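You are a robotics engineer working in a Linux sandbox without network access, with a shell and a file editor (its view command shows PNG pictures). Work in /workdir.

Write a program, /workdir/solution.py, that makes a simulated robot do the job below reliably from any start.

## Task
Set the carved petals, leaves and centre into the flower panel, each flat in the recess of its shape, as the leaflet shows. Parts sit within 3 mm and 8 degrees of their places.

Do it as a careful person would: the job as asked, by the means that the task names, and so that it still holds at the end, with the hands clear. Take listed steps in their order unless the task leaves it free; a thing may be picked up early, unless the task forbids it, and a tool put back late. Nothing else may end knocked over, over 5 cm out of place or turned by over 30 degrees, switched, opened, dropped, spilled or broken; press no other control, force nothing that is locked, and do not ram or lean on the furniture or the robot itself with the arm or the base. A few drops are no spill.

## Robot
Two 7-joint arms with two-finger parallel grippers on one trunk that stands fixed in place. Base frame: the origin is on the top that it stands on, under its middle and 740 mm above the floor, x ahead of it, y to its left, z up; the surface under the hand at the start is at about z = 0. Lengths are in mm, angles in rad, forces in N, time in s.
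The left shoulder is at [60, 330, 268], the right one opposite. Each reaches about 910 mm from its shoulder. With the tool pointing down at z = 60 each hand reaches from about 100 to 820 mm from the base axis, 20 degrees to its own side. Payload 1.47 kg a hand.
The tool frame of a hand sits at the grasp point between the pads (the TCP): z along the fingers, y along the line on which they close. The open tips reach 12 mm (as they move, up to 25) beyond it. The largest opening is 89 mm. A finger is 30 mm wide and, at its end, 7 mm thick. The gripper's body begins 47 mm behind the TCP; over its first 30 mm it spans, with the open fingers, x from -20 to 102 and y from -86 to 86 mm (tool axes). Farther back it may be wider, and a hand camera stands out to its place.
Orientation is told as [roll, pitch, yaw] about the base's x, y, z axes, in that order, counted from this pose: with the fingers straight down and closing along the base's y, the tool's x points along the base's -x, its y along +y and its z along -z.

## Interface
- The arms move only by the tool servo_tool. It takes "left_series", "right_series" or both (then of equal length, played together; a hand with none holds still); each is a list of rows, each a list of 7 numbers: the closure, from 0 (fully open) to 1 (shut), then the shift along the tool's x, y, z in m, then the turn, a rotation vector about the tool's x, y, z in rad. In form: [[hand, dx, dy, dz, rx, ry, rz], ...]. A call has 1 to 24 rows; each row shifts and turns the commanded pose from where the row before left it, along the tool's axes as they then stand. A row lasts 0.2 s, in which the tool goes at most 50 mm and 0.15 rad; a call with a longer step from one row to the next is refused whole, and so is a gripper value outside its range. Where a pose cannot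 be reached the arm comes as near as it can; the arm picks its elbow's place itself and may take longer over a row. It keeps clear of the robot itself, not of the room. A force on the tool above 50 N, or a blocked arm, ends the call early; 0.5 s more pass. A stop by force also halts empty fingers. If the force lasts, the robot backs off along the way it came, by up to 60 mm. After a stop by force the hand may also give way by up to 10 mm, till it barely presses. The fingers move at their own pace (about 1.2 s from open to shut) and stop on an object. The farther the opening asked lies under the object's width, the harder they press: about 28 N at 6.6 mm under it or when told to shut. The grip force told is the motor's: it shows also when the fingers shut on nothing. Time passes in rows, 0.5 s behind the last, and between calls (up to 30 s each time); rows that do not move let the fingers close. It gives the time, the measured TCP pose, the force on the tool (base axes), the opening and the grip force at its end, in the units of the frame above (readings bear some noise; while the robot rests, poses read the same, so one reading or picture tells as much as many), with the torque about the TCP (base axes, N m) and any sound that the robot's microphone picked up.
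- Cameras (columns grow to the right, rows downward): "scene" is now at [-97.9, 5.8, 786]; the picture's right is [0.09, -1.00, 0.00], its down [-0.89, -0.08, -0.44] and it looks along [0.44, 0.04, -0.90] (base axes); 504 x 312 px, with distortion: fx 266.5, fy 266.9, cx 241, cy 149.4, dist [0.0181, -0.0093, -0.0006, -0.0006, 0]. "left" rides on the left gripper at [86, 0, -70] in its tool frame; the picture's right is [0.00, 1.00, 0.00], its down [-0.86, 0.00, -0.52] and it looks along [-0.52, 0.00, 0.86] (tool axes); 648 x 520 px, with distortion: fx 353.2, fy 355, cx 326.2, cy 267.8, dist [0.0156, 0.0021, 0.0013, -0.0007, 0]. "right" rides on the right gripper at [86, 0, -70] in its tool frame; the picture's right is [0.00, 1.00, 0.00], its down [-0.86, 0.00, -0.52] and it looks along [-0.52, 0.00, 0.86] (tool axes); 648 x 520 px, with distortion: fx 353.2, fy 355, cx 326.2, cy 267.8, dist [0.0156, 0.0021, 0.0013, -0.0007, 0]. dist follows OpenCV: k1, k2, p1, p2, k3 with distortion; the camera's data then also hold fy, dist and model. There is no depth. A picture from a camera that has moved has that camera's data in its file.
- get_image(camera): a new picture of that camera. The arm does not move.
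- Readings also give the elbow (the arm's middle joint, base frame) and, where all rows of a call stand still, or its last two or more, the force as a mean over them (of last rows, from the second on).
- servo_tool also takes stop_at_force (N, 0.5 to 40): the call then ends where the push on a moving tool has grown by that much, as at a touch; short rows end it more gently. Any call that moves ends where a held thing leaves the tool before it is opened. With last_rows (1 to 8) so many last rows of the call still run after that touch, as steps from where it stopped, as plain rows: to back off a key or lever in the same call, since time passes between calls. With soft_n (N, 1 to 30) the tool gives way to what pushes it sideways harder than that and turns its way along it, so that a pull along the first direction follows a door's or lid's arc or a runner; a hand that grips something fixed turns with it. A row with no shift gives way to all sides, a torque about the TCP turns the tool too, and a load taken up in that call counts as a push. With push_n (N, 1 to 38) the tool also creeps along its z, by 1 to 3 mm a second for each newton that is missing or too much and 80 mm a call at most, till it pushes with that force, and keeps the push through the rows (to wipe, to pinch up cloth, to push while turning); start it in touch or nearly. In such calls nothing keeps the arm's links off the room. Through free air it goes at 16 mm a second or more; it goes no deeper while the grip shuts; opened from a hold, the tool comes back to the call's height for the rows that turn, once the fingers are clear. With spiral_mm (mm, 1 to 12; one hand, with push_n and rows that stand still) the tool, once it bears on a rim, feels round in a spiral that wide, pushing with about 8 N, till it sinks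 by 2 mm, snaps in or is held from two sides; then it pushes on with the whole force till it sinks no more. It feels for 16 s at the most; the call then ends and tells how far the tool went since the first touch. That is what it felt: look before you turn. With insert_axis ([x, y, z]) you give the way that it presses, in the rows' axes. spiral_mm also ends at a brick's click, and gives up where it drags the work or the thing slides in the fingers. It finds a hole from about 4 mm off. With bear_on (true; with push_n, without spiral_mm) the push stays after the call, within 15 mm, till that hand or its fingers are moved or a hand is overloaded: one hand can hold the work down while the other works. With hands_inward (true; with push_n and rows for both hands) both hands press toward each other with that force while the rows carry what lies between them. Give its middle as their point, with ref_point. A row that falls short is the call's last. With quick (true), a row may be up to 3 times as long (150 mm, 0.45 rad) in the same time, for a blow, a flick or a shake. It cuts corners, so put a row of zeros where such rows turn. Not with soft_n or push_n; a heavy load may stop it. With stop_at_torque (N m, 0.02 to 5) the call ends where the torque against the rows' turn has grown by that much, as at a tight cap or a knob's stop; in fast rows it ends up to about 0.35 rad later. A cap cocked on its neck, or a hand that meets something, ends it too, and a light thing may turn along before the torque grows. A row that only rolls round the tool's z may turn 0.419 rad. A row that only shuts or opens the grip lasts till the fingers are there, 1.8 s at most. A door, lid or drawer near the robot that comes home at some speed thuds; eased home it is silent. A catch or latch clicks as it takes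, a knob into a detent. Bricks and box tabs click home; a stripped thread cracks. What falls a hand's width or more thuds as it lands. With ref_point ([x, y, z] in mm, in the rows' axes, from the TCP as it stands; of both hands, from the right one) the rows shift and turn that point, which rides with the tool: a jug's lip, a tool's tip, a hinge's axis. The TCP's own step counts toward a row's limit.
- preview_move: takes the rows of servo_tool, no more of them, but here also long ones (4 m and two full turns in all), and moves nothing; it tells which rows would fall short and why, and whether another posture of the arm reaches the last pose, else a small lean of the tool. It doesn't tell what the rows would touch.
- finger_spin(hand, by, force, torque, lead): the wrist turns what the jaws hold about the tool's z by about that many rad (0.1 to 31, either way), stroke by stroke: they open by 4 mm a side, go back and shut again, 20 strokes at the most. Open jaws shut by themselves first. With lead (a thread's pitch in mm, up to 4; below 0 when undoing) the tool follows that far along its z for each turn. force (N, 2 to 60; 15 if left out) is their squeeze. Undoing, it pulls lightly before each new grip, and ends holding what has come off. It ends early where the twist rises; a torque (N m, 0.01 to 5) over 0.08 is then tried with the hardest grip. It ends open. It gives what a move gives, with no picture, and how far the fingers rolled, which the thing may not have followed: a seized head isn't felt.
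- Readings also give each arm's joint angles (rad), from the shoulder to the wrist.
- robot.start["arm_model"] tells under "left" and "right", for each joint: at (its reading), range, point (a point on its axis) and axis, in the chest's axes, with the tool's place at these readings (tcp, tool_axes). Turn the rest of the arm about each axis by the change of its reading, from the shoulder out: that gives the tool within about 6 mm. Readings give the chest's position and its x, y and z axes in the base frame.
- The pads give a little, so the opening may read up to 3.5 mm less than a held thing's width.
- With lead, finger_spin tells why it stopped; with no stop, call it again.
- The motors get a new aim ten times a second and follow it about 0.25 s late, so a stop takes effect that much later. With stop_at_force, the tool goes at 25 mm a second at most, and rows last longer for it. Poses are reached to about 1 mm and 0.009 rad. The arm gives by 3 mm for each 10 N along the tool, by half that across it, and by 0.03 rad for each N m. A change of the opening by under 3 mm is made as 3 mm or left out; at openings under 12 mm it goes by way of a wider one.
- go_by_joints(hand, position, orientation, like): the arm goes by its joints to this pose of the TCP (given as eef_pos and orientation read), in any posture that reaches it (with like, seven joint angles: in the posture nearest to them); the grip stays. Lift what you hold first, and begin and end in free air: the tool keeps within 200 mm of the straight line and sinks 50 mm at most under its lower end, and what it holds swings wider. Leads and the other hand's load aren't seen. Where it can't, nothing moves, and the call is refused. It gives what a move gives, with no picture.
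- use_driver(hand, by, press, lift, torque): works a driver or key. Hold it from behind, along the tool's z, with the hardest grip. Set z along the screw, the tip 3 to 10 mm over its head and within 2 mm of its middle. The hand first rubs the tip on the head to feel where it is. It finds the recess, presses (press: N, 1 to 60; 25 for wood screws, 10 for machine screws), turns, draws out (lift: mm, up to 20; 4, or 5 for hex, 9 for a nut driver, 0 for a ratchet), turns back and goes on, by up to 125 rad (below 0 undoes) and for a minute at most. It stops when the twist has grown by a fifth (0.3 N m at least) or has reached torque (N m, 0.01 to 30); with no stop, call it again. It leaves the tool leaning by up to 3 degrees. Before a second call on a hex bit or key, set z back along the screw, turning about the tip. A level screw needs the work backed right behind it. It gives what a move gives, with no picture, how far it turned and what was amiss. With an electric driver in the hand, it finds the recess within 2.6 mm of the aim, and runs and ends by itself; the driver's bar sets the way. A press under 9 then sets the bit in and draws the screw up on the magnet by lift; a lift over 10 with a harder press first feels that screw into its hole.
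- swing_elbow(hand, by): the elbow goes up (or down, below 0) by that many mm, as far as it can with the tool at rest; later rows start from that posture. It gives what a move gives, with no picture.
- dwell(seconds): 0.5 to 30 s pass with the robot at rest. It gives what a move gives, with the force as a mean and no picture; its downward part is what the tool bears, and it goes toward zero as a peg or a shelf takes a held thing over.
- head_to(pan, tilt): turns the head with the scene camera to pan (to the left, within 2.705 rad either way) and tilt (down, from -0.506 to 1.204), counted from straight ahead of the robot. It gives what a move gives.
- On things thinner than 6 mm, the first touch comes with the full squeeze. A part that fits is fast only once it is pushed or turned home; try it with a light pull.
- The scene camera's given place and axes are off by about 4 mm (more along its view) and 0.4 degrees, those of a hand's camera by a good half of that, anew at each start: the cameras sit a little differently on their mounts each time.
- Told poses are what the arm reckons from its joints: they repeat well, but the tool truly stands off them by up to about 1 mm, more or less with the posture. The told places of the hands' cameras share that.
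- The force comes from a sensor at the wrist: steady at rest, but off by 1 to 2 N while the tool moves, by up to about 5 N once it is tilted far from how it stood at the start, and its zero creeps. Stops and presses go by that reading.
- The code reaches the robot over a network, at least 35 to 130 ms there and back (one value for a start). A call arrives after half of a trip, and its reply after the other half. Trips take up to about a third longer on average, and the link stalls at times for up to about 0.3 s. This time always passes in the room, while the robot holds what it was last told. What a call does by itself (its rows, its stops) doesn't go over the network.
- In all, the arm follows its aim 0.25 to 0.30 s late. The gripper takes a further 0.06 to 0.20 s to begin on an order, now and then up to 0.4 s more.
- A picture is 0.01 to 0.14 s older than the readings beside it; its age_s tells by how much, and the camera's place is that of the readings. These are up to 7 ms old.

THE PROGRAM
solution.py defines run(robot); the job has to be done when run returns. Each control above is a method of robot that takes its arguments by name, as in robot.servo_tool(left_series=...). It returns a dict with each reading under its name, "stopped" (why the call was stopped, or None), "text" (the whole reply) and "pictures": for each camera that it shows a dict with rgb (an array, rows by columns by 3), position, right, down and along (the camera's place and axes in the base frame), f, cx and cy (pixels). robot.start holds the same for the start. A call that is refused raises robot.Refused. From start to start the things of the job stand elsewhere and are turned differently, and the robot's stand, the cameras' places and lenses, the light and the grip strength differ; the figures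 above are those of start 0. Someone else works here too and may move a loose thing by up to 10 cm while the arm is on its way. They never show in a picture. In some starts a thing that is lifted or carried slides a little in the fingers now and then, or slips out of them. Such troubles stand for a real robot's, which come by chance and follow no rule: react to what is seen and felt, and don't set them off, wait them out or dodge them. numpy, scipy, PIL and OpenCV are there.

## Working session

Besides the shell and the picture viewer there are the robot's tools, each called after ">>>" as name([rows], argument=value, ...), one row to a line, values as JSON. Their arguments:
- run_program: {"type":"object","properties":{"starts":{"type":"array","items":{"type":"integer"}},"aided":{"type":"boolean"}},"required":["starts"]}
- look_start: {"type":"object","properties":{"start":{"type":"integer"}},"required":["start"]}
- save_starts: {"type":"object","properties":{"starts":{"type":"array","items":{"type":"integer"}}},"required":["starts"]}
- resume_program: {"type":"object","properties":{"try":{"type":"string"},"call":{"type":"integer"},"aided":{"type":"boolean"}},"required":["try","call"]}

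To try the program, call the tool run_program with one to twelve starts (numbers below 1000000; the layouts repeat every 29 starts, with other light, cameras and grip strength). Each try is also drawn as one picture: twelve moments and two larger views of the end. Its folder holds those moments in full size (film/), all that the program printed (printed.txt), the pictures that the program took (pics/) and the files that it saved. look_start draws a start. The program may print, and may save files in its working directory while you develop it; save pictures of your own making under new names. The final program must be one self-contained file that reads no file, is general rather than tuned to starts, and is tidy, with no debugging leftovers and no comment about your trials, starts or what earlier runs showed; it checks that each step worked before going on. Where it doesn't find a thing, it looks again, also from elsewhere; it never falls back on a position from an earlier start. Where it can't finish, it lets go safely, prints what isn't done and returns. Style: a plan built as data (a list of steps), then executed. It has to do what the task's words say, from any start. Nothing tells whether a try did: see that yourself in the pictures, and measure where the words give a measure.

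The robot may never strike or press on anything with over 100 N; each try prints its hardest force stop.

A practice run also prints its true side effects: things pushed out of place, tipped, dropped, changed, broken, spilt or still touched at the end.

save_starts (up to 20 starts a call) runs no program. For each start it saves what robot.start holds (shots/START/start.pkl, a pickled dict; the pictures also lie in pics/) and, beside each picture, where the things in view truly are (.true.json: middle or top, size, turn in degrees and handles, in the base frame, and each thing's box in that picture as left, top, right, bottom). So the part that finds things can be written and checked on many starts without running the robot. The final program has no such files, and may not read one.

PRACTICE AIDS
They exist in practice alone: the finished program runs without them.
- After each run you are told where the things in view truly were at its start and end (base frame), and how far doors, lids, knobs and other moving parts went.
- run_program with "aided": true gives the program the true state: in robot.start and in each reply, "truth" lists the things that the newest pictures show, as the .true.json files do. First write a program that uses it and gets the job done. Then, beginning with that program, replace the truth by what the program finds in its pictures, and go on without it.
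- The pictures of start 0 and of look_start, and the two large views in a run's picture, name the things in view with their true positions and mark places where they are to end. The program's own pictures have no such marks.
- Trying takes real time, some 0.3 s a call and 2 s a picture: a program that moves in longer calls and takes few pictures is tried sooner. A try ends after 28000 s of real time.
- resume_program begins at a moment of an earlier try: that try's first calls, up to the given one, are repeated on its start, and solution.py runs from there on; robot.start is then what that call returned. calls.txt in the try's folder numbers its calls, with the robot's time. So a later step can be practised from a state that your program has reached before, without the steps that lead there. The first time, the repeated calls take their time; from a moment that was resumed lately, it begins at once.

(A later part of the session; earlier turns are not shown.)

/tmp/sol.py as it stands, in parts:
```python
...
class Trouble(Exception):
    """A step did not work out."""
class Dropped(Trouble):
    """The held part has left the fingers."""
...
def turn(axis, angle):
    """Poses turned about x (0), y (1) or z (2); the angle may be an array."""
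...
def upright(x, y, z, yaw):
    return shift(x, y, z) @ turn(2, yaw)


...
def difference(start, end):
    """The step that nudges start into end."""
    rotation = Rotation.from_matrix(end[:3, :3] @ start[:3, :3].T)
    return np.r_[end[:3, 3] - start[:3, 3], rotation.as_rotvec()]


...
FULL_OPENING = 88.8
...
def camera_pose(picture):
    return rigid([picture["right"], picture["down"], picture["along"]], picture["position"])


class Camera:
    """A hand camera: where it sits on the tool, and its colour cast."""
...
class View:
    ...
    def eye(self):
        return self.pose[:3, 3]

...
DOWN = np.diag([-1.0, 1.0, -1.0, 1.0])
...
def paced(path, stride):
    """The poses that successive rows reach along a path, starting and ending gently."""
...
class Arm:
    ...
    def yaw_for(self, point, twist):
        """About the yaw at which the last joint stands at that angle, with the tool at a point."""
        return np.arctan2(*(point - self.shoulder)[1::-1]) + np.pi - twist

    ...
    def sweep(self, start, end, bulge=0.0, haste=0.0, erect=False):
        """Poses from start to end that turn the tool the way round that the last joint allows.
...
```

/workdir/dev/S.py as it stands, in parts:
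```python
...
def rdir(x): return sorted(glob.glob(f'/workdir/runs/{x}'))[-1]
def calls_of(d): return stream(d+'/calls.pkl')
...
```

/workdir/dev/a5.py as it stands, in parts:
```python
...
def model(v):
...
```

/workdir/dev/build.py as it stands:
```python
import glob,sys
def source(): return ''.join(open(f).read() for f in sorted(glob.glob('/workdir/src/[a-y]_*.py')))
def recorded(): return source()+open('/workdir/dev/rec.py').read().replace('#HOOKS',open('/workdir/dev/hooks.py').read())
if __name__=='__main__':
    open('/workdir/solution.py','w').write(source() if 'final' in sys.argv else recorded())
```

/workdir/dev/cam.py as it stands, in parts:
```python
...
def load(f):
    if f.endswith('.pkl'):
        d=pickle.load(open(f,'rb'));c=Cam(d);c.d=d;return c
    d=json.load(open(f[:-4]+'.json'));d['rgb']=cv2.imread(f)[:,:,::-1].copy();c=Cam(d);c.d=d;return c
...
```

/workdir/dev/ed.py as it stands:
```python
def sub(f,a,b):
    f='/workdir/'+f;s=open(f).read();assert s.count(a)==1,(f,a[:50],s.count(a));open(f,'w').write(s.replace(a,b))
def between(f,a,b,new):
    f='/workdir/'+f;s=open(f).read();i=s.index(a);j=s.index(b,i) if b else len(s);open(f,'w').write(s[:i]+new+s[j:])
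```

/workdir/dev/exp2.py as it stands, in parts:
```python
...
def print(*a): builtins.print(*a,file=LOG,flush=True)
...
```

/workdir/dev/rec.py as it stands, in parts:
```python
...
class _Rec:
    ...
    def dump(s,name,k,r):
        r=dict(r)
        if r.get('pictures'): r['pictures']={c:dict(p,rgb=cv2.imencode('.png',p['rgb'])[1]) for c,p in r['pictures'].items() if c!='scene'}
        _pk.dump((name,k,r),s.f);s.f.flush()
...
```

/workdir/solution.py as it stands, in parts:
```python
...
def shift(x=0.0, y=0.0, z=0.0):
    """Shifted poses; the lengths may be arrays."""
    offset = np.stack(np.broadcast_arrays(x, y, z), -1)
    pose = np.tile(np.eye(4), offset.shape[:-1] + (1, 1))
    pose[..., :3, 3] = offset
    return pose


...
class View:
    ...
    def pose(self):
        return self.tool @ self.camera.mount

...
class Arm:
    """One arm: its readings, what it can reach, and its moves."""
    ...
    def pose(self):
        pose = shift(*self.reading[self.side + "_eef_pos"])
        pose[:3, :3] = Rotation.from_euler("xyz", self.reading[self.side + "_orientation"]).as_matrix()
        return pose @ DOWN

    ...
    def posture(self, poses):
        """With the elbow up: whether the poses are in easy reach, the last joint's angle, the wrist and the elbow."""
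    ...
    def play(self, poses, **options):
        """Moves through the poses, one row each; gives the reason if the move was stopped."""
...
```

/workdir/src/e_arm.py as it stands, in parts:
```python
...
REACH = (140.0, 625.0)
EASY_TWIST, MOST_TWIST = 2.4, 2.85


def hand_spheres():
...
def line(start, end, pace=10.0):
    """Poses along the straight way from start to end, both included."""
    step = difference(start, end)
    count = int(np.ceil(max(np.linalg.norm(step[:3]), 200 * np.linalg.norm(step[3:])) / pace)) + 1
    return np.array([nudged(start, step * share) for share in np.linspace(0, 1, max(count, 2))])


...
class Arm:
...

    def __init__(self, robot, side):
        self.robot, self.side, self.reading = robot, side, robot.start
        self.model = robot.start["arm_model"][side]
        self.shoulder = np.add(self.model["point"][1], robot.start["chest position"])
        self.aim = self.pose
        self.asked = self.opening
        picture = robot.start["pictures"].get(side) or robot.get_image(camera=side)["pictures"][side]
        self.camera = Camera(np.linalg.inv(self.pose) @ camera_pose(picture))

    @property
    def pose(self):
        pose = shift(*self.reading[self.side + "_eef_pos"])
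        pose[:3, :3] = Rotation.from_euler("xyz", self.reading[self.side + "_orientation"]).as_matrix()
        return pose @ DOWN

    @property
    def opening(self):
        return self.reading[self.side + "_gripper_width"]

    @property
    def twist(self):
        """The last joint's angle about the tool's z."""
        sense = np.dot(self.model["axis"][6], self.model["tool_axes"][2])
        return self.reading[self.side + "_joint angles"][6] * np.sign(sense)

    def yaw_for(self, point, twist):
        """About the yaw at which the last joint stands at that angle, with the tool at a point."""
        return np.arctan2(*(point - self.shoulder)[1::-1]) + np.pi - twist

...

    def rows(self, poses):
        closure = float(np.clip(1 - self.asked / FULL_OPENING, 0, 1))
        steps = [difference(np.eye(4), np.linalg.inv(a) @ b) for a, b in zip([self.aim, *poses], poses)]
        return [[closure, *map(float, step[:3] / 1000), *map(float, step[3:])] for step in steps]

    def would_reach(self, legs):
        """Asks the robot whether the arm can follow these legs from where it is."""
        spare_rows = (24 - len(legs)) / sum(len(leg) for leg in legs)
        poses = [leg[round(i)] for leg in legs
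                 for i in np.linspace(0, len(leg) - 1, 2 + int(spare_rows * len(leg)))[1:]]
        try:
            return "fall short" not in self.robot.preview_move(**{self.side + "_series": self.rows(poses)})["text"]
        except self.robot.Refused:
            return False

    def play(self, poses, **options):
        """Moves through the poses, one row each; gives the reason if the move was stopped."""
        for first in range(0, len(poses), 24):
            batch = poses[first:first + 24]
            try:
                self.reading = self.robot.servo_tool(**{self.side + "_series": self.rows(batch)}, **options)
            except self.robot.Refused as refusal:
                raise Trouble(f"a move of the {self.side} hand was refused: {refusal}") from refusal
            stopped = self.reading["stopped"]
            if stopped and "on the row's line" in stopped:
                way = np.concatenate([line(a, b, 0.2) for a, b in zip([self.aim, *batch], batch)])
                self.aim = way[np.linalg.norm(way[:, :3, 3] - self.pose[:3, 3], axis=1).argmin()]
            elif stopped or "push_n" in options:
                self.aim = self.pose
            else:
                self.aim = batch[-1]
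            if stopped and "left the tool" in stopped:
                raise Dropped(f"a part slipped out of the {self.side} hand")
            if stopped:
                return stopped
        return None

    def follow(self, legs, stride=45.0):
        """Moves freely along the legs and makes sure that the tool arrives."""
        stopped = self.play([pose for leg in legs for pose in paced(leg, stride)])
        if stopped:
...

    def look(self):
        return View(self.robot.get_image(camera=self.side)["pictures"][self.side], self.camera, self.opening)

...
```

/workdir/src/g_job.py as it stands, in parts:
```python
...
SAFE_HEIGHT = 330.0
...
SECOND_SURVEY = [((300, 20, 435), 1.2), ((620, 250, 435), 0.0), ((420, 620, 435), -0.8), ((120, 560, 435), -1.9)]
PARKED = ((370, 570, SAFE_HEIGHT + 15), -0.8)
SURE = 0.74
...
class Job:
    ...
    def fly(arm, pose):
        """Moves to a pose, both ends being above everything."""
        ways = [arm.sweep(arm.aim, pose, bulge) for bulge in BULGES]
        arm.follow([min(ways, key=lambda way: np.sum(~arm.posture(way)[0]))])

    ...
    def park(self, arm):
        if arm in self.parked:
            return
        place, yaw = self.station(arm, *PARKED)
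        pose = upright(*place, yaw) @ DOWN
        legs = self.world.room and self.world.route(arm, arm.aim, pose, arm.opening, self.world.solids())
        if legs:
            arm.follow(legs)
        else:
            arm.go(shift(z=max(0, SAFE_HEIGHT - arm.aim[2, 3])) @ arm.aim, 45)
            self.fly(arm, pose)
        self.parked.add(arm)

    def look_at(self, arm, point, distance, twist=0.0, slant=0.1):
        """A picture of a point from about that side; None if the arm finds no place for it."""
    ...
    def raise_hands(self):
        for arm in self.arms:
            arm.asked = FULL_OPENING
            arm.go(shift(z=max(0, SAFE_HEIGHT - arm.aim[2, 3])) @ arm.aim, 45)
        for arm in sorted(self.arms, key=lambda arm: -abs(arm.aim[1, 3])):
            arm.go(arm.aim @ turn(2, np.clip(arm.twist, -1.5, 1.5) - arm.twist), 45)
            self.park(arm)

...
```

```bash
cd /workdir/dev && cat > x.py <<'EOF'
# python x.py snippet.py : solution.py = source + recorder + snippet (defines _run(robot))
import sys,build
open('/workdir/solution.py','w').write(build.recorded()+'\n'+open(sys.argv[1]).read())
EOF
cat > e1.py <<'EOF'
def _run(robot):
    a=Arm(robot,'right')
    def show(t):
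        r=a.reading;print(t,'t%.1f'%r['clock'],a.pose[:3,3],np.round(r['right_joint angles'],2),r['right_elbow'],a.posture(a.pose[None])[3][0].round(),r['stopped'],'w',a.opening)
    show('start')
    for by in(100,100):
        try: a.reading=robot.swing_elbow(hand='right',by=by);show('swing');print(a.reading['text'][:200].split('\n')[0])
        except robot.Refused as e: print('ref',e)
    a.aim=a.pose;a.asked=10
    a.play([shift(z=40)@a.aim,shift(z=80)@a.aim,shift(z=120)@a.aim]);show('up')
    r=a.reading
    try:
        a.reading=robot.go_by_joints(hand='right',position=r['right_eef_pos'],orientation=r['right_orientation'],like=[0.6,-0.3,0,2.5,0,0.8,1.8]);show('joints');print(a.reading['text'][:200].split('\n')[0])
    except robot.Refused as e: print('ref',e)
EOF
python x.py e1.py
```

```text
(no output)
```

>>> resume_program(try="013_start1", call=149)

```text
start 1: the program ran to its end; ended at 247 s after 5 calls; force stops 0; side effects: fp lobe2 is still touched; picture: runs/014_start1/film.png
truly, at the start (base frame, mm): round petal middle [566.0, -480.0, 10.0], turned -22.0 degrees; round petal middle [423.0, -475.0, 10.0], turned -121.0 degrees; round petal middle [289.0, -395.0, 10.0], turned 112.0 degrees; round petal middle [458.0, -205.0, 10.0], turned -178.0 degrees; round petal middle [481.0, -469.0, 10.0], turned -41.0 degrees; round petal middle [90.0, -405.0, 10.0], turned -107.0 degrees; round petal middle [169.0, -300.0, 10.0], turned -64.0 degrees; round petal middle [369.0, -425.0, 10.0], turned -49.0 degrees; long petal middle [419.0, 345.0, 8.0], turned -90.0 degrees; long petal middle [142.0, 112.0, 8.0], turned -169.0 degrees; long petal middle [249.0, 144.0, 8.0], turned 66.0 degrees; short petal middle [463.0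, -9.0, 8.0], turned -75.0 degrees; short petal middle [351.0, 184.0, 8.0], turned -15.0 degrees; short petal middle [373.0, 247.0, 8.0], turned -142.0 degrees; short petal middle [236.0, 312.0, 8.0], turned 156.0 degrees; carved leaf middle [544.0, 191.0, 8.0], turned 57.0 degrees
truly, at the end (base frame, mm): round petal middle [337.0, -119.0, 22.0], turned 67.0 degrees; round petal middle [293.0, -163.0, 176.0], turned -157.0 degrees; round petal middle [293.0, -137.0, 22.0], turned 159.0 degrees; round petal middle [456.0, -118.0, 10.0], turned -177.0 degrees; round petal middle [311.0, -120.0, 22.0], turned 113.0 degrees; round petal middle [90.0, -405.0, 10.0], turned -107.0 degrees; round petal middle [169.0, -300.0, 10.0], turned -64.0 degrees; round petal middle [355.0, -137.0, 22.0], turned 25.0 degrees; long petal middle [419.0, 345.0, 8.0], turned -90.0 degrees; long petal middle [142.0, 112.0, 8.0], turned -169.0 degrees; long petal middle [249.0, 144.0, 8.0], turned 66.0 degrees; long petal middle [138.0, 192.0, 8.0], turned -13.0 degrees; short petal middle [463.0, -9.0, 8.0], turned -75.0 degrees; short petal middle [351.0, 184.0, 8.0], turned -15.0 degrees; short petal middle [373.0, 247.0, 8.0], turned -142.0 degrees; short petal middle [236.0, 312.0, 8.0], turned 156.0 degrees
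start t243.7 [ 294.6 -166.9   79. ] [ 2.68  0.77 -1.95  2.81  0.94  0.93  1.11] [-88.0, -202.0, 491.9] [  17. -360.  561.] None w 26.3
swing t245.0 [ 294.4 -167.1   78.6] [ 2.93  0.52 -2.22  2.85  0.64  0.73  1.32] [-46.9, -264.1, 538.1] [  17. -360.  561.] None w 26.3
clock: 245.0
swing t246.0 [ 294.8 -166.9   78.9] [ 3.04  0.47 -2.33  2.86  0.54  0.69  1.4 ] [-35.7, -282.2, 545.9] [  17. -360.  561.] None w 26.3
clock: 246.0
up t247.2 [ 294.3 -166.7  199.1] [ 2.78  0.95 -2.33  2.64  0.66  1.32  1.19] [-129.2, -218.1, 467.9] [ -48. -405.  535.] None w 26.3
ref it found no way there; nothing moved
```

```bash
cd /workdir/dev && cat > e1.py <<'EOF'
def _run(robot):
    a=Arm(robot,'right')
    def show(t):
        r=a.reading;print(t,'t%.1f'%r['clock'],a.pose[:3,3],np.round(r['right_joint angles'],2),r['right_elbow'],a.posture(a.pose[None])[3][0].round(),r['stopped'],'w',a.opening)
    show('start')
    place=np.array([410,-570,380.]);T=upright(*place,a.yaw_for(place,0))@DOWN
    a.play(paced(a.sweep(a.aim,T),40));show('there')
    a.reading=robot.swing_elbow(hand='right',by=40);show('swing')
    r=a.reading;j=r['right_joint angles']
    try:
        a.reading=robot.go_by_joints(hand='right',position=r['right_eef_pos'],orientation=r['right_orientation'],like=[-0.6,-0.2,0,j[3],0,j[5],0]);show('joints');print(a.reading['text'][:200].split('\n')[0])
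    except robot.Refused as e: print('ref',e)
    a.aim=a.pose
    place=np.array([520,-470,150.]);T=upright(*place,a.yaw_for(place,2.3))@DOWN
    a.play(paced(a.sweep(a.aim,T),40));show('there')
    for by in (0,0):
        by=a.posture(a.pose[None])[3][0,2]-a.reading['right_elbow'][2]
        try: a.reading=robot.swing_elbow(hand='right',by=float(by));show('swing %.1f'%by)
        except robot.Refused as e: print('ref',e)
    a.reading=robot.swing_elbow(hand='right',by=100);show('swing')
    place=np.array([300,-150,150.]);T=upright(*place,a.yaw_for(place,-2.3))@DOWN
    a.play(paced(a.sweep(a.aim,T),40));show('there')
    a.reading=robot.swing_elbow(hand='right',by=100);show('swing')
    a.reading=robot.swing_elbow(hand='right',by=100);show('swing')
EOF
python x.py e1.py; python - <<'EOF'
import pickle,numpy as np
np.set_printoptions(precision=3,suppress=True)
s=pickle.load(open('/workdir/shots/1/start.pkl','rb'))
for h in ('left','right'):
    m=s['arm_model'][h]
    print(h,m['at']);print(np.c_[m['point'],m['axis']]);print(m['tcp'],m['tool_axes'])
EOF
```

```text
left [0.76166, -0.27489, -0.10891, 2.09928, -0.03089, 1.3158, -2.47715]
[[ 60.    330.      0.      0.      0.     -1.   ]
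 [ 60.    330.      0.      0.69    0.724   0.   ]
 [  2.5   384.9   282.      0.196  -0.187  -0.963]
 [ 42.7   354.3   296.2     0.61    0.792  -0.029]
 [320.5   139.8   284.7    -0.762   0.597   0.252]
 [320.5   139.8   284.7     0.617   0.787   0.   ]
 [380.4    93.    187.7    -0.     -0.      1.   ]]
[380.4, 93.0, 37.9] [[-1.0, 0.0001, -0.0002], [0.0001, 1.0, 0.0004], [0.0002, 0.0004, -1.0]]
right [1.35577, -0.6435, -0.80041, 2.19405, -0.44977, 1.44234, -2.41309]
[[  60.    -330.       0.       0.       0.       1.   ]
 [  60.    -330.       0.      -0.977    0.213    0.   ]
 [  22.5   -501.7    234.4     -0.128   -0.586    0.8  ]
 [  65.5   -481.2    256.4     -0.558    0.71     0.43 ]
 [ 348.2   -274.4    281.9      0.741    0.66    -0.128]
 [ 348.2   -274.4    281.9     -0.665    0.747   -0.001]
 [ 405.    -223.9    184.9      0.001   -0.      -1.   ]]
[405.1, -223.9, 35.1] [[-1.0, 0.0006, -0.0008], [0.0006, 1.0, -0.0003], [0.0008, -0.0003, -1.0]]
```

>>> resume_program(try="013_start1", call=156)

```text
start 1: the program ran to its end; ended at 278 s after 12 calls; force stops 0; side effects: none; picture: runs/015_start1/film.png
truly, at the start (base frame, mm): round petal middle [566.0, -480.0, 10.0], turned -22.0 degrees; round petal middle [423.0, -475.0, 10.0], turned -121.0 degrees; round petal middle [289.0, -395.0, 10.0], turned 112.0 degrees; round petal middle [458.0, -205.0, 10.0], turned -178.0 degrees; round petal middle [481.0, -469.0, 10.0], turned -41.0 degrees; round petal middle [90.0, -405.0, 10.0], turned -107.0 degrees; round petal middle [169.0, -300.0, 10.0], turned -64.0 degrees; round petal middle [369.0, -425.0, 10.0], turned -49.0 degrees; long petal middle [419.0, 345.0, 8.0], turned -90.0 degrees; long petal middle [142.0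, 112.0, 8.0], turned -169.0 degrees; long petal middle [249.0, 144.0, 8.0], turned 66.0 degrees; short petal middle [463.0, -9.0, 8.0], turned -75.0 degrees; short petal middle [351.0, 184.0, 8.0], turned -15.0 degrees; short petal middle [373.0, 247.0, 8.0], turned -142.0 degrees; short petal middle [236.0, 312.0, 8.0], turned 156.0 degrees; carved leaf middle [544.0, 191.0, 8.0], turned 57.0 degrees
truly, at the end (base frame, mm): round petal middle [337.0, -119.0, 22.0], turned 67.0 degrees; round petal middle [293.0, -162.0, 22.0], turned -158.0 degrees; round petal middle [293.0, -137.0, 22.0], turned 159.0 degrees; round petal middle [456.0, -118.0, 10.0], turned -177.0 degrees; round petal middle [311.0, -120.0, 22.0], turned 113.0 degrees; round petal middle [90.0, -405.0, 10.0], turned -107.0 degrees; round petal middle [169.0, -300.0, 10.0], turned -64.0 degrees; round petal middle [355.0, -137.0, 22.0], turned 25.0 degrees; long petal middle [419.0, 345.0, 8.0], turned -90.0 degrees; long petal middle [142.0, 112.0, 8.0], turned -169.0 degrees; long petal middle [249.0, 144.0, 8.0], turned 66.0 degrees; short petal middle [463.0, -9.0, 8.0], turned -75.0 degrees; short petal middle [351.0, 184.0, 8.0], turned -15.0 degrees; short petal middle [373.0, 247.0, 8.0], turned -142.0 degrees; short petal middle [236.0, 312.0, 8.0], turned 156.0 degrees; carved leaf middle [544.0, 191.0, 8.0], turned 57.0 degrees
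start t253.0 [ 368.7 -571.9  343.7] [ 1.88  0.34 -2.65  2.    0.16  1.44  0.64] [68.0, -272.0, 559.9] [  34. -309.  564.] None w 33.3
there t255.3 [ 410.2 -569.4  380.2] [ 1.96  0.2  -2.63  1.78  0.09  1.53 -0.08] [79.1, -309.0, 564.1] [  62. -331.  566.] None w 33.3
swing t256.2 [ 410.2 -569.4  380.1] [ 1.96  0.2  -2.63  1.78  0.09  1.53 -0.08] [79.1, -309.0, 564.1] [  62. -331.  566.] None w 33.3
joints t259.9 [ 410.1 -569.5  380.3] [-0.57 -0.17 -0.02  1.79 -0.01  1.52  0.01] [61.0, -331.9, 565.9] [  62. -331.  566.] None w 33.3
clock: 259.9
there t263.7 [ 518.8 -469.8  150.2] [-0.46  0.13  0.17  2.12 -0.04  0.9   2.33] [144.1, -362.0, 551.9] [ 146. -356.  552.] None w 33.3
swing -0.2 t264.6 [ 518.9 -469.8  150.1] [-0.46  0.13  0.17  2.12 -0.04  0.9   2.32] [144.1, -362.0, 551.9] [ 146. -356.  552.] None w 33.3
swing -0.1 t265.6 [ 518.9 -469.8  150.1] [-0.46  0.13  0.17  2.12 -0.04  0.9   2.32] [144.1, -362.0, 551.9] [ 146. -356.  552.] None w 33.3
swing t266.5 [ 518.9 -469.8  150.1] [-0.46  0.13  0.17  2.12 -0.04  0.9   2.32] [144.1, -362.0, 551.9] [ 146. -356.  552.] None w 33.3
there t276.3 [ 297.6 -151.   150.1] [ 0.57 -0.5   0.08  2.74  0.04  0.9  -2.34] [-20.9, -377.0, 551.1] [ -15. -386.  551.] None w 33.3
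swing t277.3 [ 297.7 -151.1  150.1] [ 0.57 -0.5   0.08  2.74  0.04  0.9  -2.34] [-20.9, -377.0, 551.1] [ -15. -386.  551.] None w 33.3
swing t278.2 [ 297.7 -151.1  150.1] [ 0.57 -0.5   0.08  2.74  0.04  0.9  -2.34] [-20.9, -377.0, 551.1] [ -15. -386.  551.] None w 33.3
```

```bash
cd /workdir/dev && python - <<'EOF'
from S import *
C=calls_of(rdir('013_start1'))
for n in range(208,221):
    name,k,r=C[n]
    if name=='servo_tool': print(n,len(k['right_series']),np.sum(k['right_series'],0)[1:4]*1000,r['right_eef_pos'],r['right_orientation'],r['right_joint angles'],r['stopped'],[l for l in r['text'].split('\n') if 'reach' in l])
EOF
cat > e1.py <<'EOF'
def _run(robot):
    a=Arm(robot,'right');a.asked=12
    def show(t):
        r=a.reading;print(t,'t%.1f'%r['clock'],a.pose[:3,3],np.round(r['right_joint angles'],2),r['stopped'],[l[-60:] for l in r['text'].split('\n') if 'reach' in l])
    show('start')
    a.play([shift(z=20)@a.aim,shift(z=40)@a.aim,shift(z=60)@a.aim]);show('up')
    a.aim=a.pose;a.play([a.aim]*2);show('still')
    a.aim=a.pose;a.play([shift(y=-15)@a.aim,shift(y=-30)@a.aim,shift(y=-45)@a.aim]);show('out')
    a.aim=a.pose;a.play([a.aim]*2);show('still')
EOF
python x.py e1.py
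```

```text
210 1 [-3.88 -0.08 -0.26] [90.9, -421.0, 98.3] [0.002, -0.613, 1.782] [1.356, 0.642, -2.604, 2.958, 0.267, 1.398, -0.215] None []
211 3 [24.66 -0.01 35.23] [90.6, -420.2, 55.4] [0.002, -0.616, 1.782] [1.304, 0.457, -2.517, 3.0, 0.29, 1.175, -0.19] None []
212 6 [12.61 -0.01 18.02] [90.9, -420.9, 32.8] [0.002, -0.612, 1.78] [1.286, 0.323, -2.503, 3.011, 0.258, 1.035, -0.15] None []
213 1 [-0. -0. -0.] [90.9, -420.8, 32.8] [0.002, -0.612, 1.782] [1.286, 0.323, -2.503, 3.011, 0.258, 1.035, -0.15] None []
214 3 [-26.46   0.01 -37.81] [91.4, -420.7, 41.4] [0.002, -0.612, 1.782] [1.3, 0.377, -2.51, 3.007, 0.276, 1.089, -0.164] None ["right hand out of reach, approached as far as the arm can: row 2 (row 2: the arm would meet the robot's body; short by 23.0 mm and 0.0 rad)"]
215 3 [-0. -0. -0.] [91.4, -420.7, 41.3] [0.002, -0.612, 1.782] [1.3, 0.377, -2.51, 3.007, 0.276, 1.089, -0.164] None []
216 14 [ 101.63 -256.21 -308.44] [91.4, -420.7, 41.3] [0.002, -0.612, 1.782] [1.3, 0.377, -2.51, 3.007, 0.276, 1.089, -0.164] None ["right hand out of reach, approached as far as the arm can: row 1 (row 1: the arm would meet the robot's body; short by 12.0 mm and 0.0 rad)"]
217 3 [0. 0. 0.] [91.4, -420.7, 41.3] [0.002, -0.612, 1.782] [1.3, 0.377, -2.51, 3.007, 0.276, 1.089, -0.164] None []
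218 14 [ 101.63 -256.21 -308.44] [91.4, -420.7, 41.3] [0.002, -0.612, 1.782] [1.3, 0.377, -2.51, 3.007, 0.276, 1.089, -0.164] None ["right hand out of reach, approached as far as the arm can: row 1 (row 1: the arm would meet the robot's body; short by 12.0 mm and 0.0 rad)"]
219 3 [0. 0. 0.] [91.4, -420.7, 41.3] [0.002, -0.612, 1.782] [1.3, 0.377, -2.51, 3.007, 0.276, 1.089, -0.164] None []
220 14 [ 101.63 -256.21 -308.44] [91.4, -420.7, 41.3] [0.002, -0.612, 1.782] [1.3, 0.377, -2.51, 3.007, 0.276, 1.089, -0.164] None ["right hand out of reach, approached as far as the arm can: row 1 (row 1: the arm would meet the robot's body; short by 12.0 mm and 0.0 rad)"]
```

>>> resume_program(try="013_start1", call=214)

```text
start 1: the program ran to its end; ended at 317 s after 5 calls; force stops 0; side effects: fp lobe6 is still touched; picture: runs/016_start1/film.png
truly, at the start (base frame, mm): round petal middle [566.0, -480.0, 10.0], turned -22.0 degrees; round petal middle [423.0, -475.0, 10.0], turned -121.0 degrees; round petal middle [289.0, -395.0, 10.0], turned 112.0 degrees; round petal middle [458.0, -205.0, 10.0], turned -178.0 degrees; round petal middle [481.0, -469.0, 10.0], turned -41.0 degrees; round petal middle [90.0, -405.0, 10.0], turned -107.0 degrees; round petal middle [169.0, -300.0, 10.0], turned -64.0 degrees; round petal middle [369.0, -425.0, 10.0], turned -49.0 degrees; long petal middle [419.0, 345.0, 8.0], turned -90.0 degrees; long petal middle [142.0, 112.0, 8.0], turned -169.0 degrees; long petal middle [249.0, 144.0, 8.0], turned 66.0 degrees; short petal middle [463.0, -9.0, 8.0], turned -75.0 degrees; short petal middle [351.0, 184.0, 8.0], turned -15.0 degrees; short petal middle [373.0, 247.0, 8.0], turned -142.0 degrees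; short petal middle [236.0, 312.0, 8.0], turned 156.0 degrees; carved leaf middle [544.0, 191.0, 8.0], turned 57.0 degrees
truly, at the end (base frame, mm): round petal middle [337.0, -119.0, 22.0], turned 67.0 degrees; round petal middle [293.0, -162.0, 22.0], turned -158.0 degrees; round petal middle [293.0, -137.0, 22.0], turned 159.0 degrees; round petal middle [456.0, -118.0, 10.0], turned -177.0 degrees; round petal middle [311.0, -120.0, 22.0], turned 113.0 degrees; round petal middle [89.0, -450.0, 19.0], turned -107.0 degrees; round petal middle [311.0, -181.0, 22.0], turned -109.0 degrees; round petal middle [355.0, -137.0, 22.0], turned 25.0 degrees; long petal middle [419.0, 345.0, 8.0], turned -90.0 degrees; long petal middle [142.0, 112.0, 8.0], turned -169.0 degrees; long petal middle [249.0, 144.0, 8.0], turned 66.0 degrees; short petal middle [351.0, 184.0, 8.0], turned -15.0 degrees; short petal middle [373.0, 247.0, 8.0], turned -142.0 degrees; short petal middle [236.0, 312.0, 8.0], turned 156.0 degrees; carved leaf middle [544.0, 191.0, 8.0], turned 57.0 degrees; carved leaf middle [163.0, -88.0, 8.0], turned 78.0 degrees
start t312.6 [  91.5 -420.8   41.6] [ 1.3   0.38 -2.51  3.01  0.28  1.09 -0.16] None ["m would meet the robot's body; short by 23.0 mm and 0.0 rad)"]
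up t313.5 [  91.5 -420.8   41.5] [ 1.3   0.38 -2.51  3.01  0.28  1.09 -0.16] None ["m would meet the robot's body; short by 20.0 mm and 0.0 rad)"]
still t314.5 [  91.5 -420.8   41.5] [ 1.3   0.38 -2.51  3.01  0.28  1.09 -0.16] None []
out t315.7 [  91.1 -465.7   41.6] [ 1.16  0.2  -2.48  2.87  0.14  1.05 -0.11] None []
still t316.7 [  91.  -465.3   41.6] [ 1.17  0.2  -2.48  2.87  0.14  1.05 -0.11] None []
```

```bash
cd /workdir/dev
python - <<'EOF'
from S import *
for run in ('013_start0','013_start1','013_start3'):
  C=calls_of(rdir(run))
  for n,(name,k,r) in enumerate(C):
    if name=='servo_tool' and 'spiral_mm' in k:
        s='left' if 'left_series' in k else 'right'
        print(run,n,[ (np.array(C[i][2][s+'_force'])).tolist() for i in (n-2,n-1,n,n+1) if C[i][0]=='servo_tool'],'dz',[round(C[i][2][s+'_eef_pos'][2]-r[s+'_eef_pos'][2],1) for i in (n-1,n+1)],'jump',(np.array(C[n+1][2][s+'_eef_pos'])-r[s+'_eef_pos'])[:2],'dt %.0f'%(r['clock']-C[n-1][2]['clock']))
print(C[n][2]['text'][:100])
C=calls_of(rdir('013_start0'));print(C[67][2]['text'][:900])
EOF
grep -h -A3 "MOVE" ../runs/013_start3/log.txt | cut -c1-200 | head -70
```

```text
013_start0 67 [[-0.1, -0.4, 0.1], [0.5, -1.2, 0.6], [0.9, -5.5, 1.6], [-0.1, 0.0, 0.4]] dz [5.6, 0.1] jump [ 0.  -0.1] dt 18
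013_start0 167 [[-0.3, -0.2, 0.1], [0.8, 0.3, 0.5], [-0.1, -0.3, 1.0], [0.0, -0.3, 0.2]] dz [4.9, -0.1] jump [0. 0.] dt 8
013_start0 212 [[0.2, -0.1, 0.2], [0.1, 0.3, 0.4], [0.1, -0.1, 0.5], [0.0, -0.2, 0.1]] dz [5.8, 0.0] jump [0.  0.1] dt 10
013_start0 327 [[-0.2, -0.4, -0.4], [0.2, -0.2, 0.5], [0.0, -0.9, 0.8], [-0.6, -1.1, 0.3]] dz [6.1, 0.0] jump [ 1.1 -0.1] dt 4
013_start0 345 [[-0.4, -0.5, 0.3], [-0.7, -1.0, 1.2], [-0.3, -0.2, 0.9], [-0.3, -0.7, 0.2]] dz [5.2, -0.1] jump [0. 0.] dt 3
013_start1 79 [[0.4, 0.0, 0.4], [0.2, 0.3, 0.2], [-0.2, 0.1, 1.6], [0.4, -0.1, 0.2]] dz [6.0, -0.1] jump [ 0.  -0.1] dt 4
013_start1 117 [[0.1, 0.2, 0.5], [0.2, 0.0, 0.7], [0.1, 1.4, 1.4], [0.2, 0.4, 0.6]] dz [6.3, 0.0] jump [0.  0.1] dt 8
013_start1 135 [[0.6, 0.1, 0.2], [0.4, 0.1, 0.2], [0.1, -0.3, 1.3], [0.2, -0.1, 0.6]] dz [6.2, 0.0] jump [0. 0.] dt 3
013_start1 171 [[0.0, 0.3, 0.0], [-0.2, 0.2, 0.5], [0.6, 0.2, 0.8], [0.0, 0.1, 0.0]] dz [6.6, -0.2] jump [-0.1  0.1] dt 8
013_start3 143 [[-0.3, -0.1, -0.4], [-0.1, -0.1, 0.4], [-0.1, 0.7, 0.8], [0.0, 0.1, -0.1]] dz [5.8, 0.0] jump [ 0.  -0.1] dt 4
013_start3 195 [[0.2, -0.5, -0.4], [-0.3, -0.2, -0.5], [-0.8, -0.5, 0.2], [0.0, -0.6, -0.4]] dz [5.6, -0.1] jump [0.1 0.1] dt 10
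013_start3 285 [[-0.3, 0.3, -0.3], [-0.4, 0.3, 0.2], [-0.7, 0.5, 0.7], [-0.4, -0.1, -0.1]] dz [6.0, -0.1] jump [0. 0.] dt 6
013_start3 306 [[0.1, -0.1, 0.0], [0.3, -0.1, -0.2], [1.0, -1.2, -0.4], [0.2, -0.3, -0.4]] dz [4.9, -0.1] jump [-0.1  0. ] dt 7
clock: 485.0
left_eef_pos: [371.0, 570.4, 341.6]
left_orientation: [-0.023, 0.014, -1.688]
left_forc
clock: 149.8
left_eef_pos: [260.3, 33.7, 46.7]
left_orientation: [0.004, -0.004, 2.006]
left_force: [0.9, -5.5, 1.6]
left_mean force: [-0.24, -0.79, 5.29]
left_torque: [-0.16, -0.01, -0.04]
left_gripper_width: 22.8
left_grasp_force: 28.4
left_joint angles: [1.319, 0.007, -0.342, 2.649, 0.009, 0.489, -0.169]
left_elbow: [90.1, 283.8, 560.9]
right_eef_pos: [368.3, -571.2, 345.2]
right_orientation: [0.0, 0.0, 1.684]
right_force: [0.2, -0.1, 0.5]
right_mean force: [0.23, -0.12, 0.63]
right_torque: [0.01, 0.03, 0.0]
right_gripper_width: 88.8
right_grasp_force: 0.0
right_joint angles: [0.705, -0.691, -0.96, 1.97, -0.55, 1.607, 1.307]
right_elbow: [-37.0, -469.1, 513.1]
left joints allow a turn about the tool's z of: [2.793, -3.142]
the left tool went since the first touch: [0.4, 0.1, 0.1]
chest position: [-0.1, 0.1, 268.1]
chest axes: [[1.0, 0.0, 0.0], [0.0, 1.0, 0.0], [0.0, 0.0, 1.0]]
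head pa
#57 t121 MOVE left round petal (137.0 -100.0 0.9 y107.8 t0.0) -> 2 w23.1 o41 lean [-0.  0.] twist -0.13/-0.22 j3 0.72 (5s) truth-est [ 1.   1.  -1.2] yaw 1.2 tilt 0
   hold [-0.2 0.2 -0.0 | -0.0 0.0 1.0] w 22.8 truth-est [ 0.3  0.7 -0.8] yaw 0.2 tilt 0
   hold [-0.0 -0.1 -0.0 | -0.0 0.0 0.2] w 22.8 truth-est [ 0.4  0.6 -0.4] yaw 0.5 tilt 0
   in t132 [-0.1 -0.4 0.6 | -0.1 0.0 0.1] 
--
#81 t147 MOVE right round petal (406.6 -401.6 0.3 y40.8 t0.0) -> 3 w26.5 o44 lean [0. 0.] twist 0.66/1.04 j3 -1.10 (7s) truth-est [ 0.4 -0.4 -0.6] yaw 0.2 tilt 0
   hold [0.3 -0.2 -0.1 | 0.0 0.0 0.4] w 26.4 truth-est [ 0.  -0.3 -0.3] yaw -1.3 tilt 0
  #88 TROUBLE in deliver the right hand did not arrive
  #88 TROUBLE in carry_out the right hand did not arrive
--
#96 t168 MOVE right round petal (533.2 -386.9 0.6 y128.9 t0.0) -> 3 w26.5 o44 lean [-0.  0.] twist -0.81/-0.30 j3 -1.87 (5s) truth-est [-0.2 -0.1 -0.9] yaw 0.1 tilt 0
   hold [0.1 0.2 -0.0 | -0.0 -0.0 2.9] w 26.4 truth-est [-0.3 -0.5 -1. ] yaw -2.9 tilt 0
   hold [1.6 1.5 -0.0 | -0.0 -0.0 1.7] w 26.4 truth-est [-1.7 -1.5 -0.2] yaw -4.3 tilt 0
  #105 TROUBLE in insert the right hand did not arrive
--
#113 t188 MOVE right round petal (567.3 -311.8 0.9 y30.2 t0.0) -> 3 w26.5 o44 lean [0. 0.] twist 1.09/0.67 j3 -1.06 (2s) truth-est [ 0.7 -0.2 -1.2] yaw 0.8 tilt 0
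   hold [0.3 -0.4 -0.1 | -0.0 0.0 2.2] w 26.4 truth-est [-0.4  0.5 -1.3] yaw -2.2 tilt 1
   hold [-0.7 0.8 -0.0 | -0.0 -0.0 3.7] w 26.4 truth-est [-0.1 -0.6 -0.3] yaw -6.1 tilt 0
  #122 TROUBLE in insert the right hand did not arrive
--
#133 t212 MOVE right round petal (300.1 -365.8 -0.2 y-35.3 t0.0) -> 1 w23.0 o41 lean [0. 0.] twist 0.96/0.41 j3 -2.27 (5s) truth-est [ 0.9 -0.2 -0.1] yaw 1.3 tilt 0
   hold [-0.1 -0.3 -0.0 | -0.0 -0.0 0.9] w 22.8 truth-est [ 0.9 -0.7  0.5] yaw 0.4 tilt 0
   hold [-0.2 0.6 0.1 | 0.0 0.0 -4.3] w 22.8 truth-est [ 0.1  0.4 -0.3] yaw 4.2 tilt 0
  #143 t228  ['the right tool went since the first touch: [-0.9, 0.3, -5.4]']
--
#153 t245 MOVE left round petal (446.9 -44.3 -0.5 y14.9 t0.0) -> 3 w23.0 o41 lean [ 0. -0.] twist 1.61/1.49 j3 0.37 (8s) truth-est [0.1 0.3 0.2] yaw -1.9 tilt 0
   hold [0.2 0.5 -0.1 | 0.0 -0.0 -1.1] w 22.8 truth-est [ 0.2 -0.   1. ] yaw 0.2 tilt 0
  #160 TROUBLE in deliver the left hand did not arrive
  #160 TROUBLE in carry_out the left hand did not arrive
--
#165 t261 MOVE left long petal (297.3 261.4 -0.4 y120.0 t0.0) -> 9 w32.2 o50 lean [ 0. -0.] twist 0.75/0.55 j3 -0.33 (3s) truth-est [-0.3  0.6  0.3] yaw 0.0 tilt 0
   hold [-0.6 0.9 -0.1 | -0.0 -0.0 0.2] w 32.0 truth-est [-0.  -0.6  0.4] yaw -0.2 tilt 0
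   hold [0.1 -0.1 0.1 | 0.0 0.0 0.1] w 32.0 truth-est [ 1.  -0.2  0.7] yaw -0.2 tilt 0
  #174 TROUBLE in insert the left hand did not arrive
--
#185 t282 MOVE left long petal (402.5 322.4 -0.1 y24.9 t0.0) -> 11 w32.2 o50 lean [ 0. -0.] twist -0.46/-0.52 j3 -0.22 (6s) truth-est [-1.5  0.6  0. ] yaw 0.1 tilt 0
   hold [-0.8 -0.5 0.0 | -0.0 0.0 -0.0] w 32.0 truth-est [0.3 0.2 0.1] yaw 0.1 tilt 0
   hold [0.2 -0.2 0.2 | 0.0 0.0 -0.2] w 32.0 truth-est [0.4 0.5 0.7] yaw 0.2 tilt 0
  #195 t304  ['the left tool went since the first touch: [0.6, 0.6, -4.3]']
--
#203 t312 MOVE left long petal (485.0 289.5 -0.4 y-153.9 t0.0) -> 9 w32.2 o50 lean [ 0. -0.] twist -0.54/-0.53 j3 -0.18 (4s) truth-est [-1.   1.5  0.3] yaw -0.1 tilt 0
   hold [-1.3 -0.6 -0.0 | 0.0 -0.0 -0.0] w 32.0 truth-est [0.2 1.  1.2] yaw -0.1 tilt 0
   hold [0.1 -0.2 0.1 | 0.0 0.0 -0.1] w 32.0 truth-est [ 0.7 -0.6  0.8] yaw 0.2 tilt 0
  #212 TROUBLE in insert the left hand did not arrive
--
#220 t331 MOVE left short petal (170.3 88.8 0.5 y44.4 t0.0) -> 14 w32.2 o50 lean [ 0. -0.] twist 1.21/1.29 j3 0.13 (2s) truth-est [-0.3  0.2 -0.6] yaw 0.6 tilt 0
   hold [0.2 0.3 -0.1 | -0.0 0.0 -1.0] w 32.0 truth-est [-0.2  0.2 -0.2] yaw 1.6 tilt 0
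   hold [-0.3 -0.1 -0.1 | -0.0 -0.0 0.8] w 32.0 truth-est [ 0.4  1.  -0.4] yaw 0.3 tilt 0
   in t344 [-0.0 -0.2 -0.0 | 0.0 0.2 0.0] 
--
#240 t353 MOVE left short petal (430.5 438.6 -0.0 y25.9 t0.0) -> 15 w32.3 o50 lean [-0. -0.] twist -0.43/-0.46 j3 -0.36 (5s) truth-est [-0.5  0.4 -0.1] yaw 0.1 tilt 0
   hold [-0.1 -0.2 -0.0 | 0.0 -0.0 0.1] w 31.6 truth-est [0.1 0.5 0.5] yaw 0.0 tilt 0
   hold [-0.1 -0.1 0.0 | 0.0 0.0 -0.4] w 31.6 truth-est [0.1 0.8 0.9] yaw 0.6 tilt 0
   in t366 [0.2 0.4 -0.1 | 0.1 0.3 0.1] 
--
#257 t378 MOVE left short petal (290.7 430.4 0.3 y127.6 t0.0) -> 12 w32.3 o50 lean [-0.  0.] twist -1.57/-1.46 j3 0.21 (5s) truth-est [ 0.3 -0.4 -0.4] yaw 0.4 tilt 0
   hold [0.0 -0.1 -0.1 | 0.0 0.0 1.1] w 32.0 truth-est [-0.  -0.1 -0.1] yaw -0.6 tilt 0
   hold [-0.2 -0.0 0.1 | 0.0 0.0 -0.2] w 32.0 truth-est [-0.1  0.6  0.5] yaw -0.5 tilt 0
   in t391 [-0.9 0.1 -0.0 | 0.1 0.3 -0.3] 
--
#275 t402 MOVE right leaf (440.8 -316.3 -0.5 y-54.5 t0.0) -> 16 w36.2 o54 lean [-0. -0.] twist 1.00/0.80 j3 -2.02 (3s) 
   hold [0.4 -0.6 0.1 | 0.0 0.0 0.5] w 36.0 
   hold [-0.1 0.3 0.2 | -0.1 -0.0 0.4] w 36.0 
  #285 t421  ['the right tool went since the first touch: [2.2, -0.9, -5.9]']
--
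#296 t439 MOVE left leaf (457.3 113.7 -0.7 y-128.6 t0.0) -> 17 w36.2 o54 lean [  0. -10.] twist 1.50/1.46 j3 0.34 (6s) 
   hold [0.1 0.1 0.0 | 0.0 -0.0 0.5] w 36.0 
   hold [0.0 -0.2 0.1 | 0.0 0.0 -0.0] w 36.0 
  #306 t459  ['the left tool went since the first touch: [-0.4, 0.8, 0.2]']
--
```

```bash
cd /workdir/dev && cat > p1.py <<'EOF'
from ed import *
F='src/e_arm.py'
between(F,'    def __init__(self, robot, side):','    def yaw_for','''    def __init__(self, robot, side):
        self.robot, self.side = robot, side
        self.model = robot.start["arm_model"][side]
        self.shoulder = np.add(self.model["point"][1], robot.start["chest position"])
        self.take(robot.start)
        self.asked = self.opening
        picture = robot.start["pictures"].get(side) or robot.get_image(camera=side)["pictures"][side]
        self.camera = Camera(np.linalg.inv(self.pose) @ camera_pose(picture))

    def take(self, reading):
        self.reading, self.opening = reading, reading[self.side + "_gripper_width"]
        self.joints = reading[self.side + "_joint angles"]
        pose = shift(*reading[self.side + "_eef_pos"])
        pose[:3, :3] = Rotation.from_euler("xyz", reading[self.side + "_orientation"]).as_matrix()
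        self.pose = pose @ DOWN

    @property
    def twist(self):
        """The last joint's angle about the tool's z."""
        return self.joints[6] * np.sign(np.dot(self.model["axis"][6], self.model["tool_axes"][2]))

    @property
    def askew(self):
        """Whether the arm has wandered from the posture that its moves are planned for."""
        elbow = self.posture(self.pose[None])[3][0]
        return abs(self.joints[2]) > 1.2 or np.linalg.norm(elbow - self.reading[self.side + "_elbow"]) > 45

''')
between(F,'    def rows(self, poses):','    def look(self):','''    def rows(self, poses):
        closure = float(np.clip(1 - self.asked / FULL_OPENING, 0, 1))
        steps = [difference(np.eye(4), np.linalg.inv(a) @ b) for a, b in zip([self.pose, *poses], poses)]
        return [[closure, *map(float, step[:3] / 1000), *map(float, step[3:])] for step in steps]

    def would_reach(self, legs):
        """Asks the robot whether the arm can follow these legs from where it is."""
        spare_rows = (24 - len(legs)) / sum(len(leg) for leg in legs)
        poses = [leg[round(i)] for leg in legs
                 for i in np.linspace(0, len(leg) - 1, 2 + int(spare_rows * len(leg)))[1:]]
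        try:
            return "fall short" not in self.robot.preview_move(**{self.side + "_series": self.rows(poses)})["text"]
        except self.robot.Refused:
            return False

    def play(self, poses, **options):
        """Moves through the poses, one row each; gives the reason if the move was stopped."""
        while len(poses):
            poses = [*line(self.pose, poses[0], 25)[1:], *poses[1:]]
            batch, poses = poses[:24], poses[24:]
            try:
                self.take(self.robot.servo_tool(**{self.side + "_series": self.rows(batch)}, **options))
            except self.robot.Refused as refusal:
                raise Trouble(f"a move of the {self.side} hand was refused: {refusal}") from refusal
            stopped = self.reading["stopped"]
            if stopped and "left the tool" in stopped:
                raise Dropped(f"a part slipped out of the {self.side} hand")
            if "out of reach" in self.reading["text"]:
                raise Trouble(f"a pose was out of the {self.side} hand's reach")
            if stopped:
                return stopped
        return None

    def follow(self, legs, stride=45.0):
        """Moves freely along the legs and makes sure that the tool arrives."""
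        stopped = self.play([pose for leg in legs for pose in paced(leg, stride)])
        if stopped:
            raise Trouble(f"the {self.side} hand {stopped}")
        miss = difference(legs[-1][-1], self.pose)
        if np.linalg.norm(miss[:3]) > 12 or np.linalg.norm(miss[3:]) > 0.08:
            raise Trouble(f"the {self.side} hand did not arrive")

    def go(self, pose, stride=25.0):
        self.follow([line(self.pose, pose)], stride)

    def lift(self, height):
        self.go(shift(z=height) @ self.pose)

    def feel(self, start, end, force):
        """Moves slowly from start to end, or till the tool meets that force; tells whether it was stopped."""
        return bool(self.play(line(start, end, 4.0), stop_at_force=force))

    def push_down(self, force, **options):
        self.play([self.pose] * 2, push_n=force, insert_axis=[float(c) for c in -self.pose[2, :3]], **options)

    def set_opening(self, opening):
        self.asked = opening
        self.play([self.pose])

    def straighten(self):
        """Brings the parked arm into the posture that its moves are planned for."""
        try:
            self.take(self.robot.go_by_joints(hand=self.side, position=self.reading[self.side + "_eef_pos"],
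                                              orientation=self.reading[self.side + "_orientation"], like=PARKED_JOINTS))
        except self.robot.Refused:
            self.take(self.robot.swing_elbow(hand=self.side, by=100))

''')
sub(F,'EASY_TWIST, MOST_TWIST = 2.4, 2.85\n','EASY_TWIST, MOST_TWIST = 2.4, 2.85\nPARKED_JOINTS = [-0.6, -0.15, 0.0, 1.8, 0.0, 1.5, 0.0]\n')
import re
for f in('src/f_plan.py','src/g_job.py'):
    s=open('/workdir/'+f).read().replace('.aim','.pose');open('/workdir/'+f,'w').write(s)
G='src/g_job.py'
sub(G,'PARKED = ((370, 570, SAFE_HEIGHT + 15), -0.8)','PARKED = ((410, 570, SAFE_HEIGHT + 50), 0.0)')
sub(G,'''            self.fly(arm, pose)
        self.parked.add(arm)''','''            self.fly(arm, pose)
        if abs(arm.joints[2]) > 0.2:
            arm.straighten()
        self.parked.add(arm)''')
EOF
python p1.py; sed -i 's/\.aim/.pose/g' hooks.py psim.py; cat > e1.py <<'EOF'
import re
def _run(robot):
    job=Job(robot);job.raise_hands();a=job.arms[1];out=[]
    for b in job.arms: print(b.joints)
    az=-1.0
    for lean,tw in [(0,0),(0,1.57),(-10,0),(-20,0),(-28,0),(-35,0),(-35,.5),(-28,.8),(20,2.6),(30,2.6),(43,2.6),(55,2.6),(55,2.2),(43,2.2)]:
      for r in (80,100,120,140,170,200,230,260):
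        p=a.shoulder*[1,1,0]+r*np.array([np.cos(az),np.sin(az),0])
        G=upright(*p[:2],9,a.yaw_for(p,tw))@turn(1,np.radians(lean))@DOWN@shift(0,0,-24)
        o=np.array([np.cos(az),np.sin(az),0])*200
        far=shift(*o)@shift(z=100)@G
        sw=a.sweep(a.pose,far)
        for h in (65,30,0):
            T=shift(z=h)@G
            poses=[sw[len(sw)//3],sw[2*len(sw)//3],far,shift(*o/2)@T,shift(*o/4)@T,T]
            t=robot.preview_move(right_series=a.rows(poses))['text']
            e,tws,w,el=a.posture(T[None])
            out.append((lean,tw,r,h,'fall short' not in t,t[:200],bool(e[0]),tws[0],w[0]-a.shoulder,T))
    _pk.dump(out,open('map.pkl','wb'))
EOF
python x.py e1.py
```

```text
(no output)
```

>>> run_program(starts=[1], aided=true)

```text
start 1: the program ran to its end; ended at 46 s after 346 calls; force stops 0; side effects: none; picture: runs/017_start1/film.png
truly, at the start (base frame, mm): round petal middle [566.0, -480.0, 10.0], turned -22.0 degrees; round petal middle [423.0, -475.0, 10.0], turned -121.0 degrees; round petal middle [289.0, -395.0, 10.0], turned 112.0 degrees; round petal middle [458.0, -205.0, 10.0], turned -178.0 degrees; round petal middle [481.0, -469.0, 10.0], turned -41.0 degrees; round petal middle [90.0, -405.0, 10.0], turned -107.0 degrees; round petal middle [169.0, -300.0, 10.0], turned -64.0 degrees; round petal middle [369.0, -425.0, 10.0], turned -49.0 degrees; long petal middle [419.0, 345.0, 8.0], turned -90.0 degrees; long petal middle [142.0, 112.0, 8.0], turned -169.0 degrees; long petal middle [249.0, 144.0, 8.0], turned 66.0 degrees; short petal middle [463.0, -9.0, 8.0], turned -75.0 degrees; short petal middle [351.0, 184.0, 8.0], turned -15.0 degrees; short petal middle [373.0, 247.0, 8.0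], turned -142.0 degrees; short petal middle [236.0, 312.0, 8.0], turned 156.0 degrees; carved leaf middle [544.0, 191.0, 8.0], turned 57.0 degrees
truly, at the end (base frame, mm): round petal middle [566.0, -480.0, 10.0], turned -22.0 degrees; round petal middle [423.0, -475.0, 10.0], turned -121.0 degrees; round petal middle [289.0, -395.0, 10.0], turned 112.0 degrees; round petal middle [458.0, -205.0, 10.0], turned -178.0 degrees; round petal middle [481.0, -469.0, 10.0], turned -41.0 degrees; round petal middle [90.0, -405.0, 10.0], turned -107.0 degrees; round petal middle [169.0, -300.0, 10.0], turned -64.0 degrees; round petal middle [369.0, -425.0, 10.0], turned -49.0 degrees; long petal middle [419.0, 345.0, 8.0], turned -90.0 degrees; long petal middle [142.0, 112.0, 8.0], turned -169.0 degrees; long petal middle [249.0, 144.0, 8.0], turned 66.0 degrees; short petal middle [463.0, -9.0, 8.0], turned -75.0 degrees; short petal middle [351.0, 184.0, 8.0], turned -15.0 degrees; short petal middle [373.0, 247.0, 8.0], turned -142.0 degrees; short petal middle [236.0, 312.0, 8.0], turned 156.0 degrees; carved leaf middle [544.0, 191.0, 8.0], turned 57.0 degrees
[-0.565, -0.173, -0.035, 1.789, -0.003, 1.525, -0.002]
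[-0.574, -0.171, -0.028, 1.794, 0.0, 1.52, 0.0]
```

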